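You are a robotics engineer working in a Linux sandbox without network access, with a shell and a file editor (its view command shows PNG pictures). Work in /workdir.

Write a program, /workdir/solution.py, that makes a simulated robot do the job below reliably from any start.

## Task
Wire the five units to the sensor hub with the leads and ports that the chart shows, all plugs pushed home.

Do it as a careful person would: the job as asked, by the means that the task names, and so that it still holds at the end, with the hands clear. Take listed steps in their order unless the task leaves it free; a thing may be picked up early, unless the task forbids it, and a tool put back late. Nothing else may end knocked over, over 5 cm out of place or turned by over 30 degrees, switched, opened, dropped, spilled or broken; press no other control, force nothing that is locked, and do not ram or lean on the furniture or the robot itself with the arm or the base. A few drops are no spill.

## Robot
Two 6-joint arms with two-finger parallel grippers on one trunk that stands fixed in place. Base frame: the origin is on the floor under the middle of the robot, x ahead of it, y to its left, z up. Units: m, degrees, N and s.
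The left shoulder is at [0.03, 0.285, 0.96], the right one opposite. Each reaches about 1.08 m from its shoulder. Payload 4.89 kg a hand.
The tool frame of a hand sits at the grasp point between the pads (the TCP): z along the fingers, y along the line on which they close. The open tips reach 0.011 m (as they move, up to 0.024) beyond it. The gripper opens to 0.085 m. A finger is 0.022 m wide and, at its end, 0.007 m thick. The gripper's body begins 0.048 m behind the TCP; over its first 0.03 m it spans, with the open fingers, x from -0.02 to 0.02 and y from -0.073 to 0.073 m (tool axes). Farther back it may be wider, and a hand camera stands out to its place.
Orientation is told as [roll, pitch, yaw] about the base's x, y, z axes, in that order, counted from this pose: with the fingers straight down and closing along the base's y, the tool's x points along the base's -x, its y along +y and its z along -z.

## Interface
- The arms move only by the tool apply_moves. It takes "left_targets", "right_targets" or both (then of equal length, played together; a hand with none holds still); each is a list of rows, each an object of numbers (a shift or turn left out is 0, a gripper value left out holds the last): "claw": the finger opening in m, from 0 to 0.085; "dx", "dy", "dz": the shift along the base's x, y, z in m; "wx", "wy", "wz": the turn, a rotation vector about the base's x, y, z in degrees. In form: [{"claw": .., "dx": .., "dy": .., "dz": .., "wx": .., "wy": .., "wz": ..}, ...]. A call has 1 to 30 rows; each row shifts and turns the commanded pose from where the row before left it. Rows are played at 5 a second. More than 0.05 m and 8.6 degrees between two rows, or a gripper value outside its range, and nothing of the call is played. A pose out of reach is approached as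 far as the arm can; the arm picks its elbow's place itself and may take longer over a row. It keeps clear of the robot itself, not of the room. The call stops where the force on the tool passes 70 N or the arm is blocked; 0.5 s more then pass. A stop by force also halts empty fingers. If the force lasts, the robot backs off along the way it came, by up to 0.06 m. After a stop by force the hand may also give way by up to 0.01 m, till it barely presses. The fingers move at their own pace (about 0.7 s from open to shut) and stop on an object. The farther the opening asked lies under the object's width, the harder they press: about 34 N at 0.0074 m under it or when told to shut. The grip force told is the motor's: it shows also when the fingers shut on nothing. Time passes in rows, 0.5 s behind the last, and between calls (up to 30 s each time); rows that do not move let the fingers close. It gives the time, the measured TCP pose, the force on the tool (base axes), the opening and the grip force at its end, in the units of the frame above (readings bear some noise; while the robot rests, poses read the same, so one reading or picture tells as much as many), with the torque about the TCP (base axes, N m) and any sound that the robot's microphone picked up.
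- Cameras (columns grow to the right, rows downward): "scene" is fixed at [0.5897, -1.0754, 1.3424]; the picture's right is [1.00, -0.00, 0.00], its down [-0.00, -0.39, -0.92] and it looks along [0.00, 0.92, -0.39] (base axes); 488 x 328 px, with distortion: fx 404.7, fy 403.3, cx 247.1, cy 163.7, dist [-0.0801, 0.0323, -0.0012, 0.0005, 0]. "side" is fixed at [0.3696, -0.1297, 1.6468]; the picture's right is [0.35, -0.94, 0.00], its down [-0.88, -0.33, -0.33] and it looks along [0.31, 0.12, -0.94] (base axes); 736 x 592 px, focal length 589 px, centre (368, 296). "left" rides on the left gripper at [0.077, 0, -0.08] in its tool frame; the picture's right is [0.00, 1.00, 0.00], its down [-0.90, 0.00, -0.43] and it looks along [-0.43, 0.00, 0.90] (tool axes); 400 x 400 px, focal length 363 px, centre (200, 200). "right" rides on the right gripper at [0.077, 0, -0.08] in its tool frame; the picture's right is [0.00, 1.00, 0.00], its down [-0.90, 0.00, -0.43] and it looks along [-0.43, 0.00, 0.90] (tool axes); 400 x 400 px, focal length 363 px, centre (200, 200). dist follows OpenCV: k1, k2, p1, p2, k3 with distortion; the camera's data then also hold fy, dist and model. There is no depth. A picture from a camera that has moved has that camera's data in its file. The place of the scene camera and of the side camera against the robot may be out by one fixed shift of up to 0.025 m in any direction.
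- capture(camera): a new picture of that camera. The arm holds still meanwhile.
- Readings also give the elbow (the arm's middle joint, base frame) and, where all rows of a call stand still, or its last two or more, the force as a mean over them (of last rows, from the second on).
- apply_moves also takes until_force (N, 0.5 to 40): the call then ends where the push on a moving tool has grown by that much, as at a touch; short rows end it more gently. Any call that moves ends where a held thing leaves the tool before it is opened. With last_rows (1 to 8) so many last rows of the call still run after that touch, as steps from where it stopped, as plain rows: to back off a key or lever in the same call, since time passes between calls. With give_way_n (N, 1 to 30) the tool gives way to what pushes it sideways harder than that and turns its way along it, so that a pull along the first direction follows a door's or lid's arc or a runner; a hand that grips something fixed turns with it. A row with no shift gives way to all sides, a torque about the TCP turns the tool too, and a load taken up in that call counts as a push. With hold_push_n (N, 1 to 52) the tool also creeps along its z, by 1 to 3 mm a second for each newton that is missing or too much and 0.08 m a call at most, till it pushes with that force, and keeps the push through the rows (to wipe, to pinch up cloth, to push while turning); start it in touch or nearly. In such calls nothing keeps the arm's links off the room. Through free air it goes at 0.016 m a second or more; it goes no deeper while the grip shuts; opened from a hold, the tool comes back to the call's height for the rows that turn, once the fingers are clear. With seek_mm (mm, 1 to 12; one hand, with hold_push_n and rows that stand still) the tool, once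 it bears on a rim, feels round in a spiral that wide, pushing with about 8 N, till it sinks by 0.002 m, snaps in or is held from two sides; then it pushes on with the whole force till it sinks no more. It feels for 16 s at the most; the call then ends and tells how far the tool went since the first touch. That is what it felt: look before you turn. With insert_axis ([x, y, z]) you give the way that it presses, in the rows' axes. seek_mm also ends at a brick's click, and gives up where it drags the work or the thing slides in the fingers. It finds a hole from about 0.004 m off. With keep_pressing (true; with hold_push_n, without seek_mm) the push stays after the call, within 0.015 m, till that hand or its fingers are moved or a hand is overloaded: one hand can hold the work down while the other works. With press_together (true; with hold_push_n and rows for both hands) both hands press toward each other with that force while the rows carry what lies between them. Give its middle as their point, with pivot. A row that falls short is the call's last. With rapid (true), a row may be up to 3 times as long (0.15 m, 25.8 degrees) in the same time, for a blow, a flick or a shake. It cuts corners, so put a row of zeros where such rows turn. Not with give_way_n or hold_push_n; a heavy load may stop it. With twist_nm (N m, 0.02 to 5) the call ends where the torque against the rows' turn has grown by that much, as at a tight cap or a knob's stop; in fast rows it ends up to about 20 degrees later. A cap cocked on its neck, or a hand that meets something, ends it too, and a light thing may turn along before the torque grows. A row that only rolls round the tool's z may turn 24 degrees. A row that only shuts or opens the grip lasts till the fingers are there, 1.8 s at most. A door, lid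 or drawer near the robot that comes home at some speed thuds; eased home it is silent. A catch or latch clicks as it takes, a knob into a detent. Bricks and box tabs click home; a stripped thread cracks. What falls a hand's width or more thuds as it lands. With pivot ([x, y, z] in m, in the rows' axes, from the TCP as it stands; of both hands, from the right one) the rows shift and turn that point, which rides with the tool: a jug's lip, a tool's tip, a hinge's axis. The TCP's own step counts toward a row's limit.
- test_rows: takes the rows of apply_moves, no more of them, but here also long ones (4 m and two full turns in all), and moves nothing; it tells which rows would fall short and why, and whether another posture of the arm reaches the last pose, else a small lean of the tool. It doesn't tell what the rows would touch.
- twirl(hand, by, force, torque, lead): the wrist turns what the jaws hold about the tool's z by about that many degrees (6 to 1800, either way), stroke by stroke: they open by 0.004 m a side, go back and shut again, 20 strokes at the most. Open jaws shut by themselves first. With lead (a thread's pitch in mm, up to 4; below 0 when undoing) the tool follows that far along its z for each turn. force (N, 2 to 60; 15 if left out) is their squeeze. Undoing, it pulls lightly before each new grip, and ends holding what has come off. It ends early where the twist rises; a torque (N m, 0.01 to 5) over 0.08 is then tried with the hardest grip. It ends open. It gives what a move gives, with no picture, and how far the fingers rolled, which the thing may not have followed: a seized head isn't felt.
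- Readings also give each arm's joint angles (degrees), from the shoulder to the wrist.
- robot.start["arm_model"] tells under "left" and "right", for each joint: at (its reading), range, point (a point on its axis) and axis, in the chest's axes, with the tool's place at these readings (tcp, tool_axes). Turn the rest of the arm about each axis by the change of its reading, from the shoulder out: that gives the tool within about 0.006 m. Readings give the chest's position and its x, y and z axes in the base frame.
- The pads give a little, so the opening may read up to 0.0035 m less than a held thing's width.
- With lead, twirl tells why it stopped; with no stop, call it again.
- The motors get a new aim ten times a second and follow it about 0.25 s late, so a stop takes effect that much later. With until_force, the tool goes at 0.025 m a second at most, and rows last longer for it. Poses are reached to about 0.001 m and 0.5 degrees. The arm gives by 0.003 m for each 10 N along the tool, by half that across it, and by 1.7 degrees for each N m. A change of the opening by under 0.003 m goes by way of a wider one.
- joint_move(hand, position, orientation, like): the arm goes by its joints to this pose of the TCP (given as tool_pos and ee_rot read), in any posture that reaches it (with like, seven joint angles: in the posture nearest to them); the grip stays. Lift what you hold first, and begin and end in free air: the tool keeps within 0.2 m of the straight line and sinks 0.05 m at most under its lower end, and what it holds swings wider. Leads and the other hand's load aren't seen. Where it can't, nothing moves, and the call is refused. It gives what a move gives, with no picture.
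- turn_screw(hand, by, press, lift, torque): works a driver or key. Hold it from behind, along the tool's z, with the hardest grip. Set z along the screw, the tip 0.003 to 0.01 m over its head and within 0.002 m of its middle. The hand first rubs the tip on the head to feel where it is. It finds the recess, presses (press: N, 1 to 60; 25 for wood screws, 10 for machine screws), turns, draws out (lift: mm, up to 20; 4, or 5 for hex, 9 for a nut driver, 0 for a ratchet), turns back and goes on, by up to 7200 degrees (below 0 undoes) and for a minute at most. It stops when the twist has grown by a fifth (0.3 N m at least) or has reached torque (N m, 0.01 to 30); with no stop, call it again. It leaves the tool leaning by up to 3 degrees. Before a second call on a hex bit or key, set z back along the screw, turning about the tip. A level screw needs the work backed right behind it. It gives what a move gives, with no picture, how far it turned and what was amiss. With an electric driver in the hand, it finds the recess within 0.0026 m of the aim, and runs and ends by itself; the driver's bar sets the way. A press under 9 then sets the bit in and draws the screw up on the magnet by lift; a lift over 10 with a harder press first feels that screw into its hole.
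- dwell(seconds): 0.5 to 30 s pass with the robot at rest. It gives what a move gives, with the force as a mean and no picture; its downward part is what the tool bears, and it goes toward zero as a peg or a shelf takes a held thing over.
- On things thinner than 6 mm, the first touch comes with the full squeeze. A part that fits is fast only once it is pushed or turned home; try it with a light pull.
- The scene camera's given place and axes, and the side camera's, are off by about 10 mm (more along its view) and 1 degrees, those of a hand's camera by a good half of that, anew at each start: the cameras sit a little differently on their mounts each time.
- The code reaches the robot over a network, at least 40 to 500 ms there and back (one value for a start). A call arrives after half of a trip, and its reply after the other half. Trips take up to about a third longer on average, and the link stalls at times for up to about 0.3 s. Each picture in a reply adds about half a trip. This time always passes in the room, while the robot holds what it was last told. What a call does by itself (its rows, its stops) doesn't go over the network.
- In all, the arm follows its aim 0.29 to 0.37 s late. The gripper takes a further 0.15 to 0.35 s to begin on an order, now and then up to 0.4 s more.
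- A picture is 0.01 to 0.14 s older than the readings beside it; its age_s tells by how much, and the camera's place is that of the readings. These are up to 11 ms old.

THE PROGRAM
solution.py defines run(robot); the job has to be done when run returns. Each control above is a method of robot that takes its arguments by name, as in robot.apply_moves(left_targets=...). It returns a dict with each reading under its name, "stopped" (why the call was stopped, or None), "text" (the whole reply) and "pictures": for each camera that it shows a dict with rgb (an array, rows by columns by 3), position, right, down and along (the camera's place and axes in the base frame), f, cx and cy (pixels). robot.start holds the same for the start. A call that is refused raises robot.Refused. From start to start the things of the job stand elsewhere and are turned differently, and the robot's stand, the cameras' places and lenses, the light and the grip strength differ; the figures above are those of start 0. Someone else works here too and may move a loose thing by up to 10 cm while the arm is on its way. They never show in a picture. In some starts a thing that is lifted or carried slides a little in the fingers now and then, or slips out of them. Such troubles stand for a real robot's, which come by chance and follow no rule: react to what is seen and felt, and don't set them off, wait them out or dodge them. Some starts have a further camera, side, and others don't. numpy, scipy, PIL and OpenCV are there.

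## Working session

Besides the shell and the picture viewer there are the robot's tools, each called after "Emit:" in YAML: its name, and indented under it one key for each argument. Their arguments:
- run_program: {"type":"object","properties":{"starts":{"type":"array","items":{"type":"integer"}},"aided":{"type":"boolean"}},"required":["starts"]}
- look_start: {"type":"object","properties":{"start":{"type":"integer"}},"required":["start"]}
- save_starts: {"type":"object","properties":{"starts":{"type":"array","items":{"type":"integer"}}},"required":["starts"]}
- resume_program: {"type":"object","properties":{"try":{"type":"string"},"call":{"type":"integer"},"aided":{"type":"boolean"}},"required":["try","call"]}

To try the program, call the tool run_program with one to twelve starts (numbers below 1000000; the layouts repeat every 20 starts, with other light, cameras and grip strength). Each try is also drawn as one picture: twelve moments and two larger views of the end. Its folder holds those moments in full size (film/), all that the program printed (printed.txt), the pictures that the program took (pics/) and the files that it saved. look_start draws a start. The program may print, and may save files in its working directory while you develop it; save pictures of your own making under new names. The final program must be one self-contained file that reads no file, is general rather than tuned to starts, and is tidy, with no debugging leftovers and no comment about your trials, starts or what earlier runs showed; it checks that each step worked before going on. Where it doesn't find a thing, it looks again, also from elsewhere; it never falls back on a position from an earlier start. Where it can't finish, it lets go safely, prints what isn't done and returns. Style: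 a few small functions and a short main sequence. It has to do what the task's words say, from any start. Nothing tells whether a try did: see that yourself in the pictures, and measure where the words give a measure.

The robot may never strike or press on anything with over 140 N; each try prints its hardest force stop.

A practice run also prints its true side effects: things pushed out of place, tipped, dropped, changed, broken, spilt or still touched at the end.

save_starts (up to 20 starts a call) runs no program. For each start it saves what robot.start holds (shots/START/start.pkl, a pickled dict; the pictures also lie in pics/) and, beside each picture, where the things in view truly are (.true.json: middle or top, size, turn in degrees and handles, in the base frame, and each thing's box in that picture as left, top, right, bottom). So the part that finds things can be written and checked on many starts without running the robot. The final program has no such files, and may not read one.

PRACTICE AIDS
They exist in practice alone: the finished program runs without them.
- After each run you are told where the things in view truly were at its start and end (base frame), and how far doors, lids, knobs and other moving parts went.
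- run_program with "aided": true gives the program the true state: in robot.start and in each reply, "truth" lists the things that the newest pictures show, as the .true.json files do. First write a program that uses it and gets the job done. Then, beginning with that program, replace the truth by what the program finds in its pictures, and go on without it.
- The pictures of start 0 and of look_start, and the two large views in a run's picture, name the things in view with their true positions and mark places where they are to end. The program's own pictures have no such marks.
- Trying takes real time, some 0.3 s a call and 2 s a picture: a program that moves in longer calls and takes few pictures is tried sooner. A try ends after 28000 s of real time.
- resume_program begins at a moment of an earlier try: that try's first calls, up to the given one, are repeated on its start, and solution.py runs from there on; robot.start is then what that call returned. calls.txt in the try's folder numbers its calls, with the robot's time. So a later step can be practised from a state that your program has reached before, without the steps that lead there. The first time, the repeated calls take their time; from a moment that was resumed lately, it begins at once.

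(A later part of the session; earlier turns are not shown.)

```bash
cd /workdir && python3 summ.py 017
```

```text
017_start100 | BLUE: P@41 t C4@60 h s1 C8@77 h | YELLOW: crowded crowded | RED: C1@110 h s1 C5@127 h | GREEN: P@146 t C0@165 h s1 C3@182 h | YELLOW: P@201 t C2@220 h s1 C7@237 h | WHITE: P@252 t C9@271 h s1 C6@290 h | INSPECT@303 ok END 600.6 n=10
017_start104 | WHITE: C9@46 h s1 crowded C6@64+5 h | RED: C1@91 h s1 C5@109 h | GREEN: P@129 t C0@150 h s1 C3@173 h | YELLOW: P@196 t C2@217 h SEEK s1 C7@237 h | BLUE: P@252 t C8@273 h s1 C4@295 h | INSPECT@310 ok END 595.6 n=10
017_start105 | RED: P@43 t C1@62 h s1 C5@79 h | GREEN: P@98 t C0@118 h s1 C3@136 h | YELLOW: P@156 t C2@175 h s1 C7@192 h | BLUE: P@212 t C8@232 h s1 C4@249 h | WHITE: S P@265 t S C9@288 h S s1 C6@308 h | INSPECT@321 ok END 767.8 n=10
017_start107 | YELLOW: s3 S C2@44 h s1 S C7@62 h | GREEN: P@81 t C0@100 h s1 C3@117 h | RED: P@136 t P@153 t C5@172 h s1 C1@189 h | BLUE: P@208 t C4@227 h s1 C8@244 h | WHITE: S P@260 t C9@279 h s1 C6@296 h | INSPECT@309 ok press_in@325 h SEEK F2 ok END 672.1 n=10
017_start109 S | GREEN: P@42 t C0@61 h s1 C3@78 h | YELLOW: P@97 t P@114 t P@131 t HEARD thud, thud c143 s0 s0 | BLUE: S C8@171 h s1 S C4@189 h | YELLOW: s0 haul_in@214 P@214 s0 haul_in@222 P@222 s0 haul_in@230 P@230 s0 s0 | RED: P@252 t C1@271 h s1 C5@288 h | WHITE: P@307 t C9@326 h s1 C6@343 h | YELLOW: s0 haul_in@364 s0 haul_in@372 s0 haul_in@380 s0 s0 | YELLOW: s0 haul_in@404 s0 haul_in@412 s0 haul_in@420 s0 s0 | YELLOW: s0 haul_in@444 s0 haul_in@452 s0 haul_in@460 s0 s0 | YELLOW: s0 haul_in@484 s0 haul_in@492 s0 haul_in@500 s0 s0 | YELLOW: s0 haul_in@524 s0 haul_in@532 s0 haul_in@540 s0 s0 | YELLOW: s0 haul_in@564 s0 haul_in@572 s0 haul_in@580 s0 s0 | YELLOW: s0 haul_in@604 s0 haul_in@612 s0 haul_in@620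 s0 s0 | YELLOW: s0 haul_in@644 s0 haul_in@652 s0 haul_in@660 s0 s0 | YELLOW: s0 haul_in@684 s0 haul_in@692 s0 haul_in@700 s0 s0 | YELLOW: s0 haul_in@724 s0 haul_in@732 s0 haul_in@740 s0 s0 | YELLOW: s0 haul_in@764 s0 haul_in@772 s0 haul_in@780 s0 s0 | YELLOW: s0 haul_in@804 s0 haul_in@812 s0 haul_in@820 s0 s0 | YELLOW: s0 haul_in@844 s0 haul_in@852 s0 haul_in@860 s0 s0 | YELLOW: s0 haul_in@884 s0 haul_in@892 s0 haul_in@900 s0 s0 | YELLOW: s0 haul_in@924 s0 haul_in@932 s0 haul_in@940 s0 s0 | YELLOW: s0 haul_in@964 s0 haul_in@972 s0 haul_in@980 s0 s0 | YELLOW: s0 haul_in@1004 s0 haul_in@1012 s0 haul_in@1020 s0 s0 | YELLOW: s0 haul_in@1044 s0 haul_in@1052 s0 haul_in@1060 s0 s0 END 1979.0 n=8
017_start112 | WHITE: crowded NOGRASP | GREEN: P@53 t P@70 t P@87 t C0@106 h s1 C3@123 h | WHITE: crowded NOGRASP P@148 t C6@167 h s1 C9@184 h | RED: P@203 t C1@222 h s1 C5@239 h | YELLOW: P@258 t C2@277 h s1 C7@294 h | BLUE: P@309 t C8@328 h s1 crowded C4@345+25 h SEEK | INSPECT@361 ok END 731.4 n=10
017_start113 | YELLOW: P@41 t C7@61 h s1 C2@78 h | GREEN: C0@99 h s1 S C3@117 h | RED: P@136 t P@153 t P@170 t crowded crowded C5@191+20 h s1 crowded C1@209+25 h | BLUE: P@230 t C8@249 h s1 C4@266 h | WHITE: S P@282 t C9@301 h s1 C6@318 h | INSPECT@331 ok END 724.7 n=10
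017_start118 | GREEN: C0@46 h s1 C3@63 h | RED: P@83 t P@100 t P@117 t C1@136 h s1 crowded C5@155+20 h | YELLOW: P@177 t C2@196 h s1 C7@213 h | BLUE: P@233 t C4@253 h s1 C8@273 h | WHITE: P@288 t C9@307 h s1 C6@324 h | INSPECT@337 ok END 786.7 n=10
017_start129 S | GREEN: P@43 t C0@63 h s1 C3@80 h | YELLOW: P@99 t P@116 t C2@135 h s1 C7@154 h | WHITE: S C9@176 h s1 S C6@194 h | RED: P@214 t C1@233 h s1 C5@252 h | BLUE: P@267 t P@288 t P@305 t C4@326 F1 | BLUE: C4@338 F1 P@346 t P@364 t P@383 t C4@402 h s1 NOGRASP s1 | BLUE: s1 NOGRASP s1 P@424 t s1 C8@443 h | INSPECT@457 ok END 998.9 n=10
017_start133 S | YELLOW: P@45 t C2@68 h s1 C7@89 F1 s1 P@100 t s1 C7@121 h | GREEN: C0@143 h s1 C3@163 h | RED: P@187 t GONE F2 P@196 t P@214 t crowded crowded C1@239+35 h s1 C5@259 h | BLUE: P@280 t C8@301 h s1 C4@319 h | WHITE: S P@339 t C9@361 h s1 C6@382 h | INSPECT@395 ok END 881.8 n=10
017_start149 | GREEN: P@43 t C0@64 h s1 C3@81 h | YELLOW: P@100 t P@117 t C2@136 h s1 C7@153 h | WHITE: S C9@175 h s1 S C6@195 h | RED: P@215 t C1@235 h s1 C5@255 h | BLUE: P@271 t P@288 t P@305 t C8@325 h s1 C4@342 h | INSPECT@355 ok END 777.6 n=10
017_start153 | YELLOW: P@41 t C2@61 h s1 C7@79 h | GREEN: C0@100 h s1 S C3@118 h | RED: P@137 t P@154 t P@171 t crowded crowded C1@192+35 h s1 C5@210 h | BLUE: P@230 t C8@249 h s1 C4@268 h | WHITE: S P@284 t C9@303 h s1 C6@324 h | INSPECT@337 ok END 745.4 n=10
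```

```bash
cd /workdir && grep -n -i -E "force|stop|block" runs/017_start129/log.txt | cut -c1-260 | head -40; grep -n -i -E "70 N|274" runs/017_start129/calls.txt | head
```

```text
28:      mv c50 to [-0.2912, 0.0903, 0.0215] err [ 0.6 -0.5  2.2] att [-2.7 -0.1 -0.1] F [-0.4 -0.5  0.5] op 0.0198  stopped in row 7 (right hand): the force on the tool changed by as much as was asked; the 
66:        mv c74 to [-0.0163, 0.2197, 0.0602] err [-7.5 -0.2  1.1] att [-0.2 14.3 -0.1] F [-0.2  0.2  1.2] op 0.014 snap stopped in row 7 (right hand): the force on the tool changed by as much as was asked; the 
95:        mv c91 to [-0.0164, 0.0353, 0.0605] err [-7.9  0.5  0. ] att [-0.  14.7 -0.2] F [-0.9  0.2  0.5] op 0.014 snap stopped in row 8 (right hand): the force on the tool changed by as much as was asked; the 
120:      mv c106 to [-0.2888, -0.0419, 0.0215] err [-0.2  0.9  2.3] att [-97.8   0.1   0. ] F [-0.1 -0.1  1.1] op 0.0201  stopped in row 5 (right hand): the force on the tool changed by as much as was asked; the 
147:      mv c123 to [-0.2468, -0.0833, 0.0215] err [ 0.9 -0.7  2.1] att [-9.5 -0.1  0.2] F [-0.6  0.2  0.9] op 0.0206  stopped in row 5 (right hand): the force on the tool changed by as much as was asked; the 
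184:        mv c148 to [-0.0165, 0.0723, 0.0609] err [-7.9 -0.6  0.5] att [ 0.  14.5 -0.3] F [-1.7 -0.   2.1] op 0.014 snap stopped in row 8 (right hand): the force on the tool changed by as much as was asked; the 
212:        mv c165 to [-0.0149, -0.1457, 0.0594] err [-7.8  0.4  0. ] att [ 0.1 14.2 -0.3] F [-0.6 -1.7 -1.2] op 0.0141 snap stopped in row 8 (right hand): the force on the tool changed by as much as was asked; the 
250:        mv c187 to [-0.0154, -0.2948, 0.0583] err [-7.9 -0.3  1.1] att [-0.2 14.  -0.2] F [-2.1 -0.4 -1.1] op 0.0138 snap stopped in row 7 (right hand): the force on the tool changed by as much as was asked; the 
281:        mv c206 to [-0.0147, -0.0723, 0.0608] err [-7.2  0.2  0.4] att [-0.3 15.1 -0.4] F [-1.8 -0.1 -0.6] op 0.0141 snap stopped in row 8 (right hand): the force on the tool changed by as much as was asked; the 
303:      mv c221 to [-0.2847, 0.0304, 0.0215] err [-0.1 -1.3  1.9] att [-73.5  -0.    0. ] F [-0.1  0.3  0.9] op 0.0194  stopped in row 7 (right hand): the force on the tool changed by as much as was asked; the 
341:        mv c245 to [-0.0156, 0.1446, 0.0604] err [-7.5  0.1  0.3] att [ 0.  14.5  0. ] F [-2.3  0.1  0.4] op 0.014 snap stopped in row 8 (right hand): the force on the tool changed by as much as was asked; the 
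369:        mv c263 to [-0.0146, -0.0354, 0.0602] err [-8.5 -1.1  0.7] att [-0.1 14.8  0.1] F [-1.  -1.1  0. ] op 0.0141 snap stopped in row 7 (right hand): the force on the tool changed by as much as was asked; the 
388:      mv c277 to [-0.1794, -0.1931, 0.0215] err [ 0.2 -0.4  2.2] att [-61.5  -0.1   0. ] F [-0.2 -0.1 -0.5] op 0.0204  stopped in row 5 (right hand): the force on the tool changed by as much as was asked; the 
394:      mv c281 to [-0.36, -0.0619, 0.0365] err [ 67.8 -48.5   0.6] att [-86.3   0.1   0.3] F [1.9 0.6 0. ] op 0.0032  stopped in row 16 (right hand): the force on the tool changed by as much as was asked; the
444:      mv c312 to [-0.2385, -0.0081, 0.0215] err [0.7 0.6 2.2] att [-59.4  -0.    0. ] F [0.4 0.1 0.6] op 0.0196  stopped in row 8 (right hand): the force on the tool changed by as much as was asked; the 
473:      mv c330 to [-0.2434, -0.0094, 0.0277] err [-0.4  0.7  4.6] att [-87.5  14.7   0.1] F [-0.1 -0.2  1. ] op 0.0236  stopped in row 12 (right hand): the force on the tool changed by as much as was asked; the
500:      mv c342 to [-0.243, -0.0099, 0.0277] err [-0.1 -0.1  4.5] att [-89.8  14.9  -0.1] F [ 0.1  0.4 -0.2] op 0.0232  stopped in row 12 (right hand): the force on the tool changed by as much as was asked; the
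518:      mv c354 to [-0.246, 0.0348, 0.0215] err [0.1 0.4 2.1] att [-63.1   0.4  -0.1] F [0.4 0.4 0.9] op 0.0197  stopped in row 7 (right hand): the force on the tool changed by as much as was asked; the 
546:      mv c372 to [-0.2448, 0.0702, 0.0215] err [ 0.3 -1.3  2.2] att [-77.6   0.2  -0.1] F [-0.8 -0.7  0.6] op 0.0203  stopped in row 6 (right hand): the force on the tool changed by as much as was asked; the 
548:      grip c374 0.0 -> 0.0022 43.9 F [-2.9  0.6  3.2]  stopped in row 1 (right hand): the force on the tool passed its limit at 274 N (the readin
571:      mv c390 to [-0.111, 0.1579, 0.0215] err [-0.6  0.   2.2] att [-22.8  -0.1  -0.3] F [-0.5  0.2  0.3] op 0.0198  stopped in row 9 (right hand): the force on the tool changed by as much as was asked; the 
609:        mv c413 to [-0.016, 0.0006, 0.0615] err [-7.7 -1.2  0. ] att [ 0.  14.9  0.1] F [-3.1  0.7 -1.1] op 0.0141 snap stopped in row 8 (right hand): the force on the tool changed by as much as was asked; the 
647:      mv c431 to [-0.215, 0.0227, 0.0215] err [0.6 1.2 2.2] att [-23.    0.4   0.1] F [ 0.6 -0.5  0.1] op 0.0199  stopped in row 7 (right hand): the force on the tool changed by as much as was asked; the 
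683:        mv c455 to [-0.0154, -0.2203, 0.0596] err [-8.1 -0.3 -0.3] att [ 0.2 14.5  0. ] F [-3.   0.8  1.9] op 0.0141 snap stopped in row 7 (right hand): the force on the tool changed by as much as was asked; the 
274:274 567.0 s capture
```

```bash
cd /workdir && sed -n 374,412p runs/017_start129/log.txt | cut -c1-220; echo ...; sed -n 428,585p runs/017_start129/log.txt | cut -c1-220
```

```text
= None
next_lead B (green yellow white red) = blue
[551s c265] wire_lead B blue
  lying V267 ([-0.0335, -0.1285, 0.007, 2.3333, 0.0] 0.8773)
  lying V267 ([-0.0405, -0.129, 0.007, 2.3333, 0.0] 0.5484)
  lying V267 ([-0.0593, -0.0773, 0.007, 60.0, 0.0] 0.7217)
  search B blue = (V267 [[-0.0335, -0.1285, 0.007, 2.3333, 0.0], [-0.0593, -0.0773, 0.007, 60.0, 0.0]])
  overlap B V267 blue = (False inf)
  open_place B V267 blue [[-0.0335, -0.1285, 0.007, 2.3333, 0.0], [-0.0593, -0.0773, 0.007, 60.0, 0.0]] = ([-0.2, -0.0729, 0.007] -38.09)
  [554s c267] drag B V267 blue [[-0.0335, -0.1285, 0.007, 2.3333, 0.0], [-0.0593, -0.0773, 0.007, 60.0, 0.0]] [-0.2, -0.0729, 0.007] -38.09
    [560s c270] take_cable B blue [-0.1794, -0.1931, 0.003, 118.4665, 0.02] -61.53
      mv c273 to [-0.1794, -0.1931, 0.0735] err [0.5 1.7 1.2] att [-61.5  -0.1   0.1] F [-0.   0.1 -0.7] op 0.0204  
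      still_there V274 blue [-0.1794, -0.1931, 0.003, 118.4665, 0.02] = True
      mv c276 to [-0.1794, -0.1931, 0.0295] err [-1.  -1.7 -1. ] att [-61.5  -0.1   0.1] F [ 0.4 -0.2 -1. ] op 0.0204  
      mv c277 to [-0.1794, -0.1931, 0.0215] err [ 0.2 -0.4  2.2] att [-61.5  -0.1   0. ] F [-0.2 -0.1 -0.5] op 0.0204  stopped in row 5 (right hand): the force on the tool changed by as much as was asked; the 
      mv c278 to [-0.1792, -0.1935, 0.0242] err [-0.3  0.1  0.5] att [-61.5  -0.1   0.1] F [-0.2 -0.8 -0.3] op 0.0204  
      grip c279 0.0 -> 0.0032 43.5 F [-0.2  0.2 -0.3]  
    = True
    [577s c279] pull_cable H [-0.36, -0.0619, 0.003] -38.09
      mv c280 to [-0.1796, -0.1932, 0.0364] err [0.1 0.2 0.1] att [-61.9   0.2  -0.2] F [-0.3  0.1  0.3] op 0.0032  
      mv c281 to [-0.36, -0.0619, 0.0365] err [ 67.8 -48.5   0.6] att [-86.3   0.1   0.3] F [1.9 0.6 0. ] op 0.0032  stopped in row 16 (right hand): the force on the tool changed by as much as was asked; the
      grip c282 0.04 -> 0.04 0.0 F [-0.   0.7  0. ]  
      mv c283 to [-0.2929, -0.1114, 0.0421] err [ 0.1  1.2 -1.2] att [-74.3   0.1   0. ] F [-0.1  0.2  0.2] op 0.0406  
    = None
    grip c284 0.0406 -> 0.0406 0.4 F [ 0.4 -0.4 -0.5]  
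    mv c285 to [-0.2928, -0.1102, 0.1109] err [-0.4 -0.1  1.2] att [-74.3   0.1   0. ] F [ 0.9 -0.1 -0.8] op 0.0406  
  = None
  lying V288 ([-0.1275, -0.1609, 0.007, 293.0, 0.0] 0.8976)
  lying V288 ([-0.1443, -0.1141, 0.007, 313.6667, 0.0] 0.5943)
  lying V288 ([-0.1199, -0.1277, 0.007, 323.0, 0.0] 0.7506)
  lying V288 ([-0.1212, -0.1267, 0.007, 321.0, 0.0] 0.6636)
  lying V288 ([-0.1465, -0.1115, 0.007, 313.6667, 0.0] 0.5771)
  lying V288 ([-0.1307, -0.1527, 0.007, 290.6667, 0.0] 0.5919)
  search B blue = (V288 [[-0.1275, -0.1609, 0.007, 293.0, 0.0], [-0.1199, -0.1277, 0.007, 323.0, 0.0]])
  overlap B V288 blue = (False inf)
  hemmed_in V288 blue [[-0.1275, -0.1609, 0.007, 293.0, 0.0], [-0.1199, -0.1277, 0.007, 323.0, 0.0]] = ([-0.1275, -0.1609, 0.007, 293.0, 0.0] [-0.1199, -0.1277, 0.007, 323.0, 0.0])
  hemmed_in V288 blue [[-0.1275, -0.1609, 0.007, 293.0, 0.0], [-0.1199, -0.1277, 0.007, 323.0, 0.0]] = ([-0.1275, -0.1609, 0.007, 293.0, 0.0] [-0.1199, -0.1277, 0.007, 323.0, 0.0])
  open_place B V288 blue [[-0.1199, -0.1277, 0.007, 323.0, 0.0]] = ([-0.2, -0.0477, 0.007] -3)
  [599s c288] drag B V288 blue [[-0.1199, -0.1277, 0.007, 323.0, 0.0]] [-0.2, -0.0477, 0.007] -3
...
    mv c303 to [-0.2376, -0.0154, 0.1116] err [ 0.8 -0.1  0.5] att [-54.5  -0.1   0. ] F [0.8 0.1 0.5] op 0.0401  
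  = None
  lying V305 ([-0.2295, -0.0645, 0.007, 279.3333, 0.0] 0.9041)
  lying V305 ([-0.2079, -0.0364, 0.007, 313.6667, 0.0] 0.9019)
  lying V305 ([-0.2052, -0.0381, 0.007, 316.0, 0.0] 0.7118)
  lying V305 ([-0.2308, -0.056, 0.007, 279.0, 0.0] 0.5767)
  search B blue = (V305 [[-0.2295, -0.0645, 0.007, 279.3333, 0.0], [-0.2079, -0.0364, 0.007, 313.6667, 0.0]])
  overlap B V305 blue = (False inf)
  hemmed_in V305 blue [[-0.2295, -0.0645, 0.007, 279.3333, 0.0], [-0.2079, -0.0364, 0.007, 313.6667, 0.0]] = ([-0.2079, -0.0364, 0.007, 313.6667, 0.0])
  hemmed_in V305 blue [[-0.2295, -0.0645, 0.007, 279.3333, 0.0], [-0.2079, -0.0364, 0.007, 313.6667, 0.0]] = ([-0.2079, -0.0364, 0.007, 313.6667, 0.0])
  open_place B V305 blue [[-0.2079, -0.0364, 0.007, 313.6667, 0.0]] = ([-0.22, 0.0036, 0.007] -3.667)
  [639s c305] drag B V305 blue [[-0.2079, -0.0364, 0.007, 313.6667, 0.0]] [-0.22, 0.0036, 0.007] -3.667
    [644s c307] take_cable B blue [-0.2385, -0.0081, 0.003, 120.4612, 0.02] -59.54
      mv c309 to [-0.2385, -0.0081, 0.0735] err [-0.8 -0.3 -0.5] att [-59.4  -0.    0. ] F [-0.1  0.4  0.5] op 0.0196  
      still_there V310 blue [-0.2385, -0.0081, 0.003, 120.4612, 0.02] = True
      mv c311 to [-0.2385, -0.0081, 0.0295] err [ 0.6 -0.5  0.2] att [-59.4  -0.    0. ] F [ 0.9 -0.1  0.4] op 0.0196  
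      mv c312 to [-0.2385, -0.0081, 0.0215] err [0.7 0.6 2.2] att [-59.4  -0.    0. ] F [0.4 0.1 0.6] op 0.0196  stopped in row 8 (right hand): the force on the tool changed by as much as was asked; the 
      mv c313 to [-0.2378, -0.0075, 0.0242] err [ 0.1 -0.1 -0.5] att [-59.4  -0.    0. ] F [ 0.8 -0.5  0.8] op 0.0196  
      grip c314 0.0 -> 0.0032 43.2 F [-0.2  0.2 -0.7]  
    = True
    [660s c314] pull_cable H [-0.2484, 0.0339, 0.003] -3.667
      mv c315 to [-0.2378, -0.0076, 0.0357] err [ 1.  -0.1 -0.1] att [-59.4  -0.1   0. ] F [-0.6 -0.7 -1. ] op 0.0032  
      mv c316 to [-0.2484, 0.0339, 0.0356] err [-1.2  0.6  0.3] att [-63.    0.    0.2] F [ 0.2 -0.2 -0.4] op 0.0032  
      grip c317 0.04 -> 0.0402 0.1 F [0.8 0.8 0.3]  
      mv c318 to [-0.2496, 0.0345, 0.0409] err [ 0.1 -0.9 -0.1] att [-61.5  -0.3  -0.2] F [-1.1  0.4 -0.7] op 0.0402  
    = None
    grip c319 0.0402 -> 0.0402 0.0 F [ 0.1  1.2 -0.3]  
    mv c320 to [-0.2495, 0.0336, 0.1108] err [ 0.8  1.  -0.1] att [-61.5  -0.3  -0.2] F [-0.1 -0.5  0.1] op 0.0402  
  = None
  lying V323 ([-0.2425, -0.0195, 0.007, 272.3333, 0.0] 0.8916)
  lying V323 ([-0.2211, 0.0034, 0.007, 309.3333, 0.0] 0.8762)
  lying V323 ([-0.2273, 0.0098, 0.007, 309.3333, 0.0] 0.6245)
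  lying V323 ([-0.2425, -0.0225, 0.007, 272.3333, 0.0] 0.6988)
  lying V323 ([-0.241, -0.006, 0.007, 258.3333, 0.0] 0.5753)
  lying V323 ([-0.2413, 0.0158, 0.007, 286.0, 0.0] 0.5045)
  search B blue = (V323 [[-0.2425, -0.0195, 0.007, 272.3333, 0.0], [-0.2211, 0.0034, 0.007, 309.3333, 0.0]])
  overlap B V323 blue = (False inf)
  hemmed_in V323 blue [[-0.2425, -0.0195, 0.007, 272.3333, 0.0], [-0.2211, 0.0034, 0.007, 309.3333, 0.0]] = ([-0.2425, -0.0195, 0.007, 272.3333, 0.0] [-0.2211, 0.0034, 0.007, 309.3333, 0.0])
  lying V326 ([-0.243, -0.0195, 0.007, -87.6667, 0.0] 0.8958)
  run_up V326 blue [-0.243, -0.0195, 0.007, -87.6667, 0.0] = 0
  within_grasp B blue [-0.2425, -0.0195, 0.007, 272.3333, 0.0] = ([-0.243, -0.0195, 0.007, -87.6667, 0.0] 0)
  [685s c326] connect B blue [-0.243, -0.0195, 0.007, -87.6667, 0.0] 0 4
    [685s c326] take_plug B blue [-0.243, -0.0195, 0.007, -87.6667, 0.0] 0
      mv c328 to [-0.2434, -0.0094, 0.0777] err [ 0.4 -0.4  0.7] att [-87.9  15.1   0.1] F [ 0.4 -0.4  0.3] op 0.0236  
      still_there V329 blue [-0.243, -0.0195, 0.007, -87.6667, 0.0] = True
      mv c330 to [-0.2434, -0.0094, 0.0277] err [-0.4  0.7  4.6] att [-87.5  14.7   0.1] F [-0.1 -0.2  1. ] op 0.0236  stopped in row 12 (right hand): the force on the tool changed by as much as was asked; the
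      grip c331 0.0236 -> 0.0236 0.0 F [ 0.1 -0.1  0. ]  
      mv c332 to [-0.2448, -0.0086, 0.1027] err [ 0.1 -0.2  0.2] att [-87.4  14.7   0. ] F [-0.6  0.4 -0.9] op 0.0236  
    = None
  = False
  lying V334 ([-0.2425, -0.0195, 0.007, 272.3333, 0.0] 0.9072)
  lying V334 ([-0.2205, 0.0034, 0.007, 309.3333, 0.0] 0.8778)
  lying V334 ([-0.2415, -0.005, 0.007, 258.3333, 0.0] 0.5543)
  lying V334 ([-0.2272, 0.0107, 0.007, 311.6667, 0.0] 0.5976)
  search B blue = (V334 [[-0.2425, -0.0195, 0.007, 272.3333, 0.0], [-0.2205, 0.0034, 0.007, 309.3333, 0.0]])
  overlap B V334 blue = (False inf)
= None
next_lead B (green yellow white red blue) = blue
[703s c334] wire_lead B blue
  lying V336 ([-0.2425, -0.0195, 0.007, 272.3333, 0.0] 0.9106)
  lying V336 ([-0.2205, 0.0034, 0.007, 309.3333, 0.0] 0.8719)
  lying V336 ([-0.2415, -0.0055, 0.007, 258.3333, 0.0] 0.561)
  lying V336 ([-0.2275, 0.0111, 0.007, 311.6667, 0.0] 0.6036)
  search B blue = (V336 [[-0.2425, -0.0195, 0.007, 272.3333, 0.0], [-0.2205, 0.0034, 0.007, 309.3333, 0.0]])
  overlap B V336 blue = (False inf)
  lying V338 ([-0.243, -0.02, 0.007, -90.0, 0.0] 0.8864)
  run_up V338 blue [-0.243, -0.02, 0.007, -90.0, 0.0] = 0
  within_grasp B blue [-0.2425, -0.0195, 0.007, 272.3333, 0.0] = ([-0.243, -0.02, 0.007, -90.0, 0.0] 0)
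  [712s c338] connect B blue [-0.243, -0.02, 0.007, -90.0, 0.0] 0 4
    [712s c338] take_plug B blue [-0.243, -0.02, 0.007, -90.0, 0.0] 0
      mv c340 to [-0.243, -0.0099, 0.0777] err [ 1.5 -0.4 -0.3] att [-89.8  14.9  -0.1] F [0.2 0.2 0. ] op 0.0232  
      still_there V341 blue [-0.243, -0.02, 0.007, -90.0, 0.0] = True
      mv c342 to [-0.243, -0.0099, 0.0277] err [-0.1 -0.1  4.5] att [-89.8  14.9  -0.1] F [ 0.1  0.4 -0.2] op 0.0232  stopped in row 12 (right hand): the force on the tool changed by as much as was asked; the
      grip c343 0.0232 -> 0.0232 0.1 F [0.4 0.1 0.6]  
      mv c344 to [-0.2442, -0.0099, 0.1019] err [ 0.7 -0.7 -0.1] att [-90.3  15.    0.1] F [-0.1 -0.4 -0.1] op 0.0232  
    = None
  = False
  lying V346 ([-0.2425, -0.0195, 0.007, 272.3333, 0.0] 0.9096)
  lying V346 ([-0.2193, 0.0042, 0.007, 311.3333, 0.0] 0.8885)
  lying V346 ([-0.2267, 0.0113, 0.007, 316.3333, 0.0] 0.5875)
  lying V346 ([-0.243, -0.0115, 0.007, 270.0, 0.0] 0.6158)
  search B blue = (V346 [[-0.2425, -0.0195, 0.007, 272.3333, 0.0], [-0.2193, 0.0042, 0.007, 311.3333, 0.0]])
  overlap B V346 blue = (False inf)
  hemmed_in V346 blue [[-0.2425, -0.0195, 0.007, 272.3333, 0.0], [-0.2193, 0.0042, 0.007, 311.3333, 0.0]] = ([-0.2193, 0.0042, 0.007, 311.3333, 0.0])
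  open_place B V346 blue [[-0.2193, 0.0042, 0.007, 311.3333, 0.0]] = ([-0.23, 0.0442, 0.007] -11.33)
  [730s c346] drag B V346 blue [[-0.2193, 0.0042, 0.007, 311.3333, 0.0]] [-0.23, 0.0442, 0.007] -11.33
    [736s c349] take_cable B blue [-0.246, 0.0348, 0.003, 116.7381, 0.02] -63.26
      mv c351 to [-0.246, 0.0348, 0.0735] err [-0.4 -0.6 -0.1] att [-63.1   0.4  -0.1] F [-0.2 -0.1  0. ] op 0.0197  
      still_there V352 blue [-0.246, 0.0348, 0.003, 116.7381, 0.02] = True
      mv c353 to [-0.246, 0.0348, 0.0295] err [ 0.2  0.3 -0.5] att [-63.1   0.4  -0.1] F [-0.4  1.3 -0.3] op 0.0197  
      mv c354 to [-0.246, 0.0348, 0.0215] err [0.1 0.4 2.1] att [-63.1   0.4  -0.1] F [0.4 0.4 0.9] op 0.0197  stopped in row 7 (right hand): the force on the tool changed by as much as was asked; the 
      mv c355 to [-0.2459, 0.0352, 0.0241] err [ 0.   0.  -0.5] att [-63.1   0.4  -0.1] F [-0.4  1.1  0.6] op 0.0197  
      grip c356 0.0 -> 0.0031 44.0 F [-0.8 -0.1  0. ]  
    = True
    [751s c356] pull_cable H [-0.2502, 0.0795, 0.003] -11.33
      mv c357 to [-0.2459, 0.0352, 0.0356] err [ 0.  -0.1 -0.1] att [-63.1   0.4  -0.1] F [ 1.1  0.2 -0.6] op 0.0031  
      mv c358 to [-0.2502, 0.0795, 0.0355] err [ 0.3 -0.8  0.7] att [-74.4  -0.3   0.4] F [ 0.2 -0.6 -0.5] op 0.0031  
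      grip c359 0.04 -> 0.0399 0.1 F [0.6 0.5 0.1]  
      mv c360 to [-0.2498, 0.0787, 0.0402] err [ 0.1 -0.2  1.3] att [-68.7  -0.1  -0.2] F [ 0.  -0.1  0. ] op 0.0399  
    = None
    grip c361 0.0399 -> 0.0399 0.0 F [-0.7 -0.6 -0.3]  
    mv c362 to [-0.2498, 0.0785, 0.1114] err [-0.9 -0.2 -0.1] att [-68.7  -0.1  -0.2] F [-0.1  0.1  0.2] op 0.0399  
  = None
  lying V364 ([-0.2525, 0.0265, 0.007, 260.6667, 0.0] 0.8929)
  lying V364 ([-0.2302, 0.0413, 0.007, 297.6667, 0.0] 0.8267)
  lying V364 ([-0.2338, 0.0478, 0.007, 302.3333, 0.0] 0.6259)
  lying V364 ([-0.25, 0.036, 0.007, 256.0, 0.0] 0.5657)
  lying V364 ([-0.2515, 0.0915, 0.007, 267.6667, 0.0] 0.5572)
  search B blue = (V364 [[-0.2525, 0.0265, 0.007, 260.6667, 0.0], [-0.2302, 0.0413, 0.007, 297.6667, 0.0]])
  overlap B V364 blue = (False inf)
  hemmed_in V364 blue [[-0.2525, 0.0265, 0.007, 260.6667, 0.0], [-0.2302, 0.0413, 0.007, 297.6667, 0.0]] = ([-0.2525, 0.0265, 0.007, 260.6667, 0.0] [-0.2302, 0.0413, 0.007, 297.6667, 0.0])
  hemmed_in V364 blue [[-0.2525, 0.0265, 0.007, 260.6667, 0.0], [-0.2302, 0.0413, 0.007, 297.6667, 0.0]] = ([-0.2525, 0.0265, 0.007, 260.6667, 0.0] [-0.2302, 0.0413, 0.007, 297.6667, 0.0])
  open_place B V364 blue [[-0.2525, 0.0265, 0.007, 260.6667, 0.0]] = ([-0.22, 0.0865, 0.007] -10.67)
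  [767s c364] drag B V364 blue [[-0.2525, 0.0265, 0.007, 260.6667, 0.0]] [-0.22, 0.0865, 0.007] -10.67
    [774s c367] take_cable B blue [-0.2448, 0.0702, 0.003, 102.4008, 0.02] -77.6
      mv c369 to [-0.2448, 0.0702, 0.0735] err [0.7 0.3 0.3] att [-77.6   0.2  -0.1] F [-0.8 -0.5  0.8] op 0.0203  
      still_there V370 blue [-0.2448, 0.0702, 0.003, 102.4008, 0.02] = True
      mv c371 to [-0.2448, 0.0702, 0.0295] err [-0.6 -0.2 -0.1] att [-77.6   0.3  -0.1] F [0.7 0.1 0. ] op 0.0203  
      mv c372 to [-0.2448, 0.0702, 0.0215] err [ 0.3 -1.3  2.2] att [-77.6   0.2  -0.1] F [-0.8 -0.7  0.6] op 0.0203  stopped in row 6 (right hand): the force on the tool changed by as much as was asked; the 
      mv c373 to [-0.2445, 0.0689, 0.0242] err [ 0.1  1.  -0.5] att [-77.6   0.3  -0.1] F [ 0.5  0.4 -0.6] op 0.0203  
      grip c374 0.0 -> 0.0022 43.9 F [-2.9  0.6  3.2]  stopped in row 1 (right hand): the force on the tool passed its limit at 274 N (the readin
    = True
    [788s c374] pull_cable H [-0.2046, 0.1281, 0.003] -10.67
      mv c376 to [-0.222, 0.0851, 0.1043] err [ 2.4 -2.7 -4.4] att [-75.5   0.4  11.1] F [ 0.2  0.6 -1.1] op 0.0022  
      mv c377 to [-0.2046, 0.1281, 0.0999] err [-0.1 -0.6  1.2] att [-86.    0.1   0.2] F [ 0.6 -0.4  0.7] op 0.0022  
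      grip c378 0.04 -> 0.04 0.1 F [ 0.2 -1.1 -0.3]  
      mv c379 to [-0.2047, 0.1275, 0.1061] err [0.5 0.8 0.1] att [-80.8  -0.   -0.1] F [ 0.2 -0.1 -0.1] op 0.04  
    = None
    grip c380 0.04 -> 0.04 0.1 F [0.3 0.1 0.2]  
  = None
  lying V383 ([-0.2107, 0.0787, 0.007, 235.3333, 0.0] 0.9144)
  lying V383 ([-0.0718, 0.1467, 0.007, 344.0, 0.0] 0.6542)
  lying V383 ([-0.2062, 0.0858, 0.007, 235.3333, 0.0] 0.6201)
  search B blue = (V383 [[-0.2107, 0.0787, 0.007, 235.3333, 0.0], [-0.0718, 0.1467, 0.007, 344.0, 0.0]])
  overlap B V383 blue = (False inf)
  hemmed_in V383 blue [[-0.2107, 0.0787, 0.007, 235.3333, 0.0], [-0.0718, 0.1467, 0.007, 344.0, 0.0]] = ([-0.0718, 0.1467, 0.007, 344.0, 0.0])
  hemmed_in V383 blue [[-0.2107, 0.0787, 0.007, 235.3333, 0.0], [-0.0718, 0.1467, 0.007, 344.0, 0.0]] = ([-0.0718, 0.1467, 0.007, 344.0, 0.0])
  open_place B V383 blue [[-0.0718, 0.1467, 0.007, 344.0, 0.0]] = ([-0.2, 0.1967, 0.007] -4)
  [806s c383] drag B V383 blue [[-0.0718, 0.1467, 0.007, 344.0, 0.0]] [-0.2, 0.1967, 0.007] -4
    [810s c385] take_cable B blue [-0.111, 0.1579, 0.003, 157.4229, 0.02] -22.58
      mv c387 to [-0.111, 0.1579, 0.0735] err [ 1.4  0.2 -0. ] att [-22.8  -0.1  -0.3] F [-0.1 -0.2  0.9] op 0.0198  
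      still_there V388 blue [-0.111, 0.1579, 0.003, 157.4229, 0.02] = True
      mv c389 to [-0.111, 0.1579, 0.0295] err [-0.6  0.4  0.1] att [-22.8  -0.1  -0.3] F [-0.4 -0.2  0.5] op 0.0198  
      mv c390 to [-0.111, 0.1579, 0.0215] err [-0.6  0.   2.2] att [-22.8  -0.1  -0.3] F [-0.5  0.2  0.3] op 0.0198  stopped in row 9 (right hand): the force on the tool changed by as much as was asked; the 
      mv c391 to [-0.1115, 0.1579, 0.0242] err [ 0.   0.  -0.5] att [-22.8  -0.1  -0.3] F [-0.4 -0.4 -0.2] op 0.0198  
      grip c392 0.0 -> 0.0021 43.9 F [-0.7  0.4 -0.2]  
    = True
    [826s c392] pull_cable H [-0.2373, 0.2125, 0.003] -4
      mv c393 to [-0.1115, 0.1579, 0.0357] err [-0.2 -0.2 -0.3] att [-22.8  -0.1  -0.3] F [ 0.1  0.  -1. ] op 0.0021  
      mv c394 to [-0.2373, 0.2125, 0.0354] err [0.3 0.2 0.8] att [-26.8  -0.1  -0.3] F [0.4 0.1 1. ] op 0.0021  
      grip c395 0.04 -> 0.0401 0.0 F [-1.   0.1 -0.3]  
      mv c396 to [-0.2369, 0.2127, 0.0412] err [ 0.4 -0.2  0.5] att [-24.7   0.4  -0.2] F [ 0.4 -0.2  1. ] op 0.0401  
    = None
    grip c397 0.0401 -> 0.0401 0.0 F [0.8 0.1 0.4]  
    mv c398 to [-0.2367, 0.2125, 0.1115] err [-1.  -0.6 -0.3] att [-24.7   0.3  -0.2] F [ 0.4 -0.1  0. ] op 0.0401  
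  = None
  lying V400 ([-0.2378, 0.1287, 0.007, 293.0, 0.0] 0.9092)
  lying V400 ([-0.1978, 0.1973, 0.007, 337.0, 0.0] 0.9048)
```

```bash
cd /workdir && sed -n 98,200p runs/017_start109/log.txt | cut -c1-240; cat show.py; ls runs/017_start109 runs/017_start109/film
```

```text
= None
overlap B V93 yellow = (True inf)
overlap B V95 blue = (True 719)
overlap B V93 red = (False inf)
overlap B V95 white = (True 544)
next_lead B (green) = yellow
[207s c95] wire_lead B yellow
  lying V97 ([-0.116, -0.0455, 0.007, -9.3333, 0.0] 0.897)
  lying V97 ([-0.1255, -0.0985, 0.007, -7.0, 0.0] 0.8878)
  lying V97 ([-0.1215, -0.0443, 0.007, 351.0, 0.0] 0.6611)
  lying V97 ([-0.1323, -0.0976, 0.007, 351.0, 0.0] 0.6347)
  search B yellow = (V97 [[-0.116, -0.0455, 0.007, -9.3333, 0.0], [-0.1255, -0.0985, 0.007, -7.0, 0.0]])
  overlap B V97 yellow = (False inf)
  open_place B V97 yellow [[-0.116, -0.0455, 0.007, -9.3333, 0.0], [-0.1255, -0.0985, 0.007, -7.0, 0.0]] = ([-0.2, -0.062, 0.007] -2.574)
  [210s c97] drag B V97 yellow [[-0.116, -0.0455, 0.007, -9.3333, 0.0], [-0.1255, -0.0985, 0.007, -7.0, 0.0]] [-0.2, -0.062, 0.007] -2.574
    [217s c99] take_cable B yellow [-0.2895, -0.0411, 0.003, 80.8039, 0.02] -99.2
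      mv c101 to [-0.2895, -0.0411, 0.0735] err [-0.5 -0.8 -0.1] att [-98.9   0.4  -0.1] F [-0.1  0.3 -0.4] op 0.0202  
      still_there V102 yellow [-0.2895, -0.0411, 0.003, 80.8039, 0.02] = True
      mv c103 to [-0.2895, -0.0411, 0.0295] err [ 0.2  0.3 -0.4] att [-98.9   0.4  -0.1] F [ 1.1  0.1 -0.4] op 0.0202  
      mv c104 to [-0.2895, -0.0411, 0.0215] err [0.1 0.4 3.2] att [-98.9   0.4  -0.1] F [ 0.2 -0.8  0.3] op 0.0202  stopped in row 6 (right hand): the force on the tool changed by as much as was asked; the 
      mv c105 to [-0.2894, -0.0407, 0.0252] err [ 0.   0.  -0.5] att [-98.9   0.4  -0.1] F [-0.6  0.2 -0.1] op 0.0202  
      grip c106 0.0 -> 0.0033 42.9 F [-0.6  0.1  0. ]  
    = True
    [233s c106] pull_cable H [-0.3671, -0.0232, 0.003] -2.574
      mv c107 to [-0.2894, -0.0407, 0.0367] err [ 0.1 -0.1 -0.1] att [-98.9   0.4  -0.1] F [-0.3 -1.1  0.3] op 0.0033  
      mv c108 to [-0.3671, -0.0232, 0.0366] err [ 0.6 -0.3  0.5] att [-101.4   -0.1   -0.1] F [-0.8 -0.5 -0.3] op 0.0033  
      grip c109 0.04 -> 0.0406 0.1 F [-0.7  1.1  0.3]  
      mv c110 to [-0.3665, -0.0235, 0.0421] err [-0.4  0.1 -0.8] att [-100.3   -0.2   -0.1] F [-0.2 -0.6  1. ] op 0.0406  
    = None
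    grip c111 0.0406 -> 0.0406 0.1 F [-0.7 -0.4  0.2]  
    mv c112 to [-0.3669, -0.0234, 0.1113] err [-0.1 -0.   0.3] att [-100.3   -0.2   -0.1] F [0.1 0.1 0. ] op 0.0406  
  = None
  lying V114 ([-0.198, -0.0126, 0.007, 348.6667, 0.0] 0.8909)
  lying V114 ([-0.2125, -0.0925, 0.007, -11.6667, 0.0] 0.9046)
  lying V114 ([-0.206, -0.0112, 0.007, 348.6667, 0.0] 0.5966)
  lying V114 ([-0.22, -0.0912, 0.007, 348.6667, 0.0] 0.6229)
  search B yellow = (V114 [[-0.2125, -0.0925, 0.007, -11.6667, 0.0], [-0.198, -0.0126, 0.007, 348.6667, 0.0]])
  overlap B V114 yellow = (True inf)
  hemmed_in V114 yellow [[-0.2125, -0.0925, 0.007, -11.6667, 0.0], [-0.198, -0.0126, 0.007, 348.6667, 0.0]] = ([-0.198, -0.0126, 0.007, 348.6667, 0.0])
  hemmed_in V114 yellow [[-0.2125, -0.0925, 0.007, -11.6667, 0.0], [-0.198, -0.0126, 0.007, 348.6667, 0.0]] = ([-0.198, -0.0126, 0.007, 348.6667, 0.0])
  open_place B V114 yellow [[-0.198, -0.0126, 0.007, 348.6667, 0.0]] = ([-0.21, 0.0374, 0.007] -18.67)
  [252s c114] drag B V114 yellow [[-0.198, -0.0126, 0.007, 348.6667, 0.0]] [-0.21, 0.0374, 0.007] -18.67
    [256s c116] take_cable B yellow [-0.2552, -0.0017, 0.003, 169.8787, 0.02] -10.12
      mv c118 to [-0.2552, -0.0017, 0.0735] err [-0.4 -0.7  0.1] att [-10.  -0.   0.] F [-0.2  0.4  0.3] op 0.0199  
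      still_there V119 yellow [-0.2552, -0.0017, 0.003, 169.8787, 0.02] = True
      mv c120 to [-0.2552, -0.0017, 0.0295] err [-0.1  0.2  0. ] att [-10.  -0.   0.] F [ 0.3 -0.1 -0.4] op 0.0199  
      mv c121 to [-0.2552, -0.0017, 0.0215] err [-0.3  0.   3. ] att [-10.  -0.   0.] F [0.1 0.1 0.7] op 0.0199  stopped in row 6 (right hand): the force on the tool changed by as much as was asked; the 
      mv c122 to [-0.2555, -0.0017, 0.025] err [ 0.1 -0.1 -0.5] att [-10.  -0.   0.] F [-0.4 -0.3 -1. ] op 0.0199  
      grip c123 0.0 -> 0.0032 42.6 F [-0.6 -0.  -0.3]  
    = True
    [272s c123] pull_cable H [-0.261, 0.0666, 0.003] -18.67
      mv c124 to [-0.2551, -0.0016, 0.0374] err [-0.4  0.2 -0.5] att [-10.  -0.   0.] F [-0.2 -0.1 -0.8] op 0.0032  
      mv c125 to [-0.261, 0.0666, 0.0369] err [ 0.3 -0.2  0.5] att [-28.5   0.    0.1] F [-0.   0.4  0.3] op 0.0032  
      grip c126 0.04 -> 0.0401 0.1 F [ 0.4 -0.4 -1. ]  
      mv c127 to [-0.2606, 0.0663, 0.0424] err [-0.   0.1  0.2] att [-19.1  -0.    0.1] F [0.4 0.2 0.2] op 0.0401  
    = None
    grip c128 0.0401 -> 0.0401 0.0 F [-0.6  0.4  0.1]  
    mv c129 to [-0.2606, 0.0665, 0.1125] err [-0.4  0.2 -0.9] att [-19.1  -0.    0.1] F [-0.3 -0.6  0.4] op 0.0401  
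  = None
  lying V131 ([-0.2183, -0.085, 0.007, 323.0, 0.0] 0.8979)
  lying V131 ([-0.2087, 0.0373, 0.007, 341.6667, 0.0] 0.8823)
  lying V131 ([-0.2248, -0.0799, 0.007, 323.0, 0.0] 0.5656)
  lying V131 ([-0.2165, 0.04, 0.007, -16.3333, 0.0] 0.6053)
  search B yellow = (V131 [[-0.2183, -0.085, 0.007, 323.0, 0.0], [-0.2087, 0.0373, 0.007, 341.6667, 0.0]])
  overlap B V131 yellow = (True inf)
  hemmed_in V131 yellow [[-0.2183, -0.085, 0.007, 323.0, 0.0], [-0.2087, 0.0373, 0.007, 341.6667, 0.0]] = ([-0.2087, 0.0373, 0.007, 341.6667, 0.0])
  hemmed_in V131 yellow [[-0.2183, -0.085, 0.007, 323.0, 0.0], [-0.2087, 0.0373, 0.007, 341.6667, 0.0]] = ([-0.2087, 0.0373, 0.007, 341.6667, 0.0])
  open_place B V131 yellow [[-0.2087, 0.0373, 0.007, 341.6667, 0.0]] = ([-0.23, 0.1573, 0.007] -41.67)
  [289s c131] drag B V131 yellow [[-0.2087, 0.0373, 0.007, 341.6667, 0.0]] [-0.23, 0.1573, 0.007] -41.67
    [294s c133] take_cable B yellow [-0.2698, -0.0485, 0.003, 150.5048, 0.02] -29.5
      mv c135 to [-0.2698, -0.0485, 0.0735] err [ 0.1  0.1 -0.3] att [-29.5   0.1   0. ] F [0.1 0.6 0.6] op 0.0205  
      still_there V136 yellow [-0.2698, -0.0485, 0.003, 150.5048, 0.02] = True
      mv c137 to [-0.2698, -0.0485, 0.0295] err [ 0.2 -0.   0. ] att [-29.5   0.1   0. ] F [0.4 0.6 0.4] op 0.0205  
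      mv c138 to [-0.2698, -0.0485, 0.0215] err [0.1 0.1 2.9] att [-29.5  -0.    0. ] F [-0.2 -0.5  0.6] op 0.0205  stopped in row 7 (right hand): the force on the tool changed by as much as was asked; the 
      mv c139 to [-0.2698, -0.0484, 0.0249] err [ 0.1  0.1 -0.5] att [-29.5   0.1   0. ] F [-0.4 -0.   0.3] op 0.0205  
      grip c140 0.0 -> 0.0031 43.0 F [-0.1  0.8 -0.7]  
    = True
    [309s c140] pull_cable H [-0.3329, 0.1341, 0.003] -41.67
      mv c141 to [-0.2698, -0.0484, 0.0364] err [ 0.1 -0.1  0.4] att [-29.5   0.1   0. ] F [-0.3 -0.1  0.7] op 0.0031  
      mv c142 to [-0.3329, 0.1341, 0.0368] err [-0.2 -0.3  0.6] att [-71.2   0.4   0. ] F [ 0.6 -0.4  0.3] op 0.0031  
      HEARD thud, thud c143
      grip c143 0.04 -> 0.0398 0.0 F [0.3 0.1 0.2] thud, thud 
      mv c144 to [-0.3332, 0.1338, 0.0424] err [-0.4  0.4  0.1] att [-50.6  -0.1  -0.1] F [-0.1 -0.6  0.8] op 0.0398  
    = None
    grip c145 0.0398 -> 0.0398 0.1 F [-0.2  0.1  0. ]  
    mv c146 to [-0.3335, 0.1341, 0.1125] err [-0.6  0.3 -0.2] att [-50.6  -0.1  -0.1] F [ 0.1  0.9 -0.7] op 0.0398  
  = None
  search B yellow = (V154 [])
  overlap B V154 yellow = (False inf)
  search B yellow = (V156 [])
  overlap B V156 yellow = (False inf)
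= None
overlap B V166 blue = (True 717)
overlap B V164 red = (False inf)
overlap B V166 white = (True 560)
next_lead B (green yellow) = blue
[363s c166] wire_lead B blue
  lying V168 ([-0.0575, -0.168, 0.007, 9.3333, 0.0] 0.9027)
  lying V168 ([-0.0596, -0.1052, 0.007, 13.6667, 0.0] 0.8886)
  lying V168 ([-0.064, -0.1688, 0.007, 9.0, 0.0] 0.6354)
  lying V168 ([-0.0565, -0.1043, 0.007, 13.6667, 0.0] 0.7418)
  lying V168 ([-0.068, -0.1068, 0.007, 11.3333, 0.0] 0.6148)
  search B blue = (V168 [[-0.0575, -0.168, 0.007, 9.3333, 0.0], [-0.0596, -0.1052, 0.007, 13.6667, 0.0]])
import sys,glob,numpy as np,cv2,pickle,functools
from PIL import Image, ImageDraw
@functools.lru_cache(None)
def index(d):
    P=pickle.load(open(f'runs/{d}/log.pkl','rb')); F=sorted(glob.glob(f'runs/{d}/pics/*_right.png'),key=lambda f:int(f.split('/')[-1].split('_')[0]))[1:]
    F=F if len(F)==len(P['views']) else sorted(glob.glob(f'runs/{d}/pics/*_right.png'),key=lambda f:int(f.split('/')[-1].split('_')[0]))[-len(P['views']):]
    assert len(F)==len(P['views']),(len(F),len(P['views']))
    return {v['n']:(v,f) for v,f in zip(P['views'],F)},P
def view(d,n):
    import lib
    v,f=index(d)[0][n]
    V=lib.View(dict(rgb=np.array(Image.open(f).convert('RGB')),position=v['position'],right=v['axes'][:,0],down=v['axes'][:,1],along=v['axes'][:,2],f=v['focal'][0],fy=v['focal'][1],cx=v['centre'][0],cy=v['centre'][1]))
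    b=index(d)[1]['bench']
    if b and 'mat_tint' in b: V.labels=lib.label_leads(V,b['mat_tint'])
    V.info=v; return V
def bench(d):
    import lib
    b=lib.Bench.__new__(lib.Bench); b.__dict__.update(pickle.loads(pickle.dumps(index(d)[1]['bench']))); return b
def sheet(ims,labels,cols=4,path='v/a.png',size=400):
    rows=(len(ims)+cols-1)//cols
    M=Image.new('RGB',(size*cols,size*rows))
    for i,(im,l) in enumerate(zip(ims,labels)):
        im=Image.fromarray(np.ascontiguousarray(im)).rotate(180).resize((size,size)); ImageDraw.Draw(im).text((3,3),l,fill=(255,0,255))
        M.paste(im,(size*(i%cols),size*(i//cols)))
    M.save(path)
def parse(args):
    items=[]
    for a in args:
        d,ns=a.split(':'); r,s=d.split('_'); d=f'{r}_start{s}'
        for n in ns.split(','):
            if '-' in n: lo,hi=map(int,n.split('-')); items+=[(d,k) for k in index(d)[0] if lo<=k<=hi]
            else: items.append((d,min(index(d)[0],key=lambda k:abs(k-int(n)-0.1))))
    return items
if __name__=='__main__':
    items=parse(sys.argv[1:])
    sheet([np.array(Image.open(index(d)[0][n][1]).convert('RGB')) for d,n in items],[f'{d} {n}' for d,n in items],cols=4 if len(items)<=12 else 5,size=360 if len(items)<=12 else 300)
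runs/017_start109:
calls.txt
film
film.png
log.pkl
log.txt
pics
printed.txt
solution.py

runs/017_start109/film:
00_0s.png
01_57s.png
02_117s.png
03_191s.png
04_304s.png
05_474s.png
06_733s.png
07_904s.png
08_1113s.png
09_1373s.png
10_1693s.png
11_1979s.png
```

```bash
cd /workdir && python3 show.py 017_109:95-156 && cp v/a.png v/a109.png && python3 show.py 017_129:323-388 && cp v/a.png v/a129.png; sed -n 370,378p runs/017_start129/calls.txt; cat runs/017_start129/printed.txt | head
```

```text
370 780.0 s capture
371 783.5 s apply_moves
372 785.5 s apply_moves
373 787.2 s apply_moves
374 788.5 s apply_moves
375 790.6 s apply_moves
376 791.7 s apply_moves
377 794.9 s apply_moves
378 796.8 s apply_moves
```

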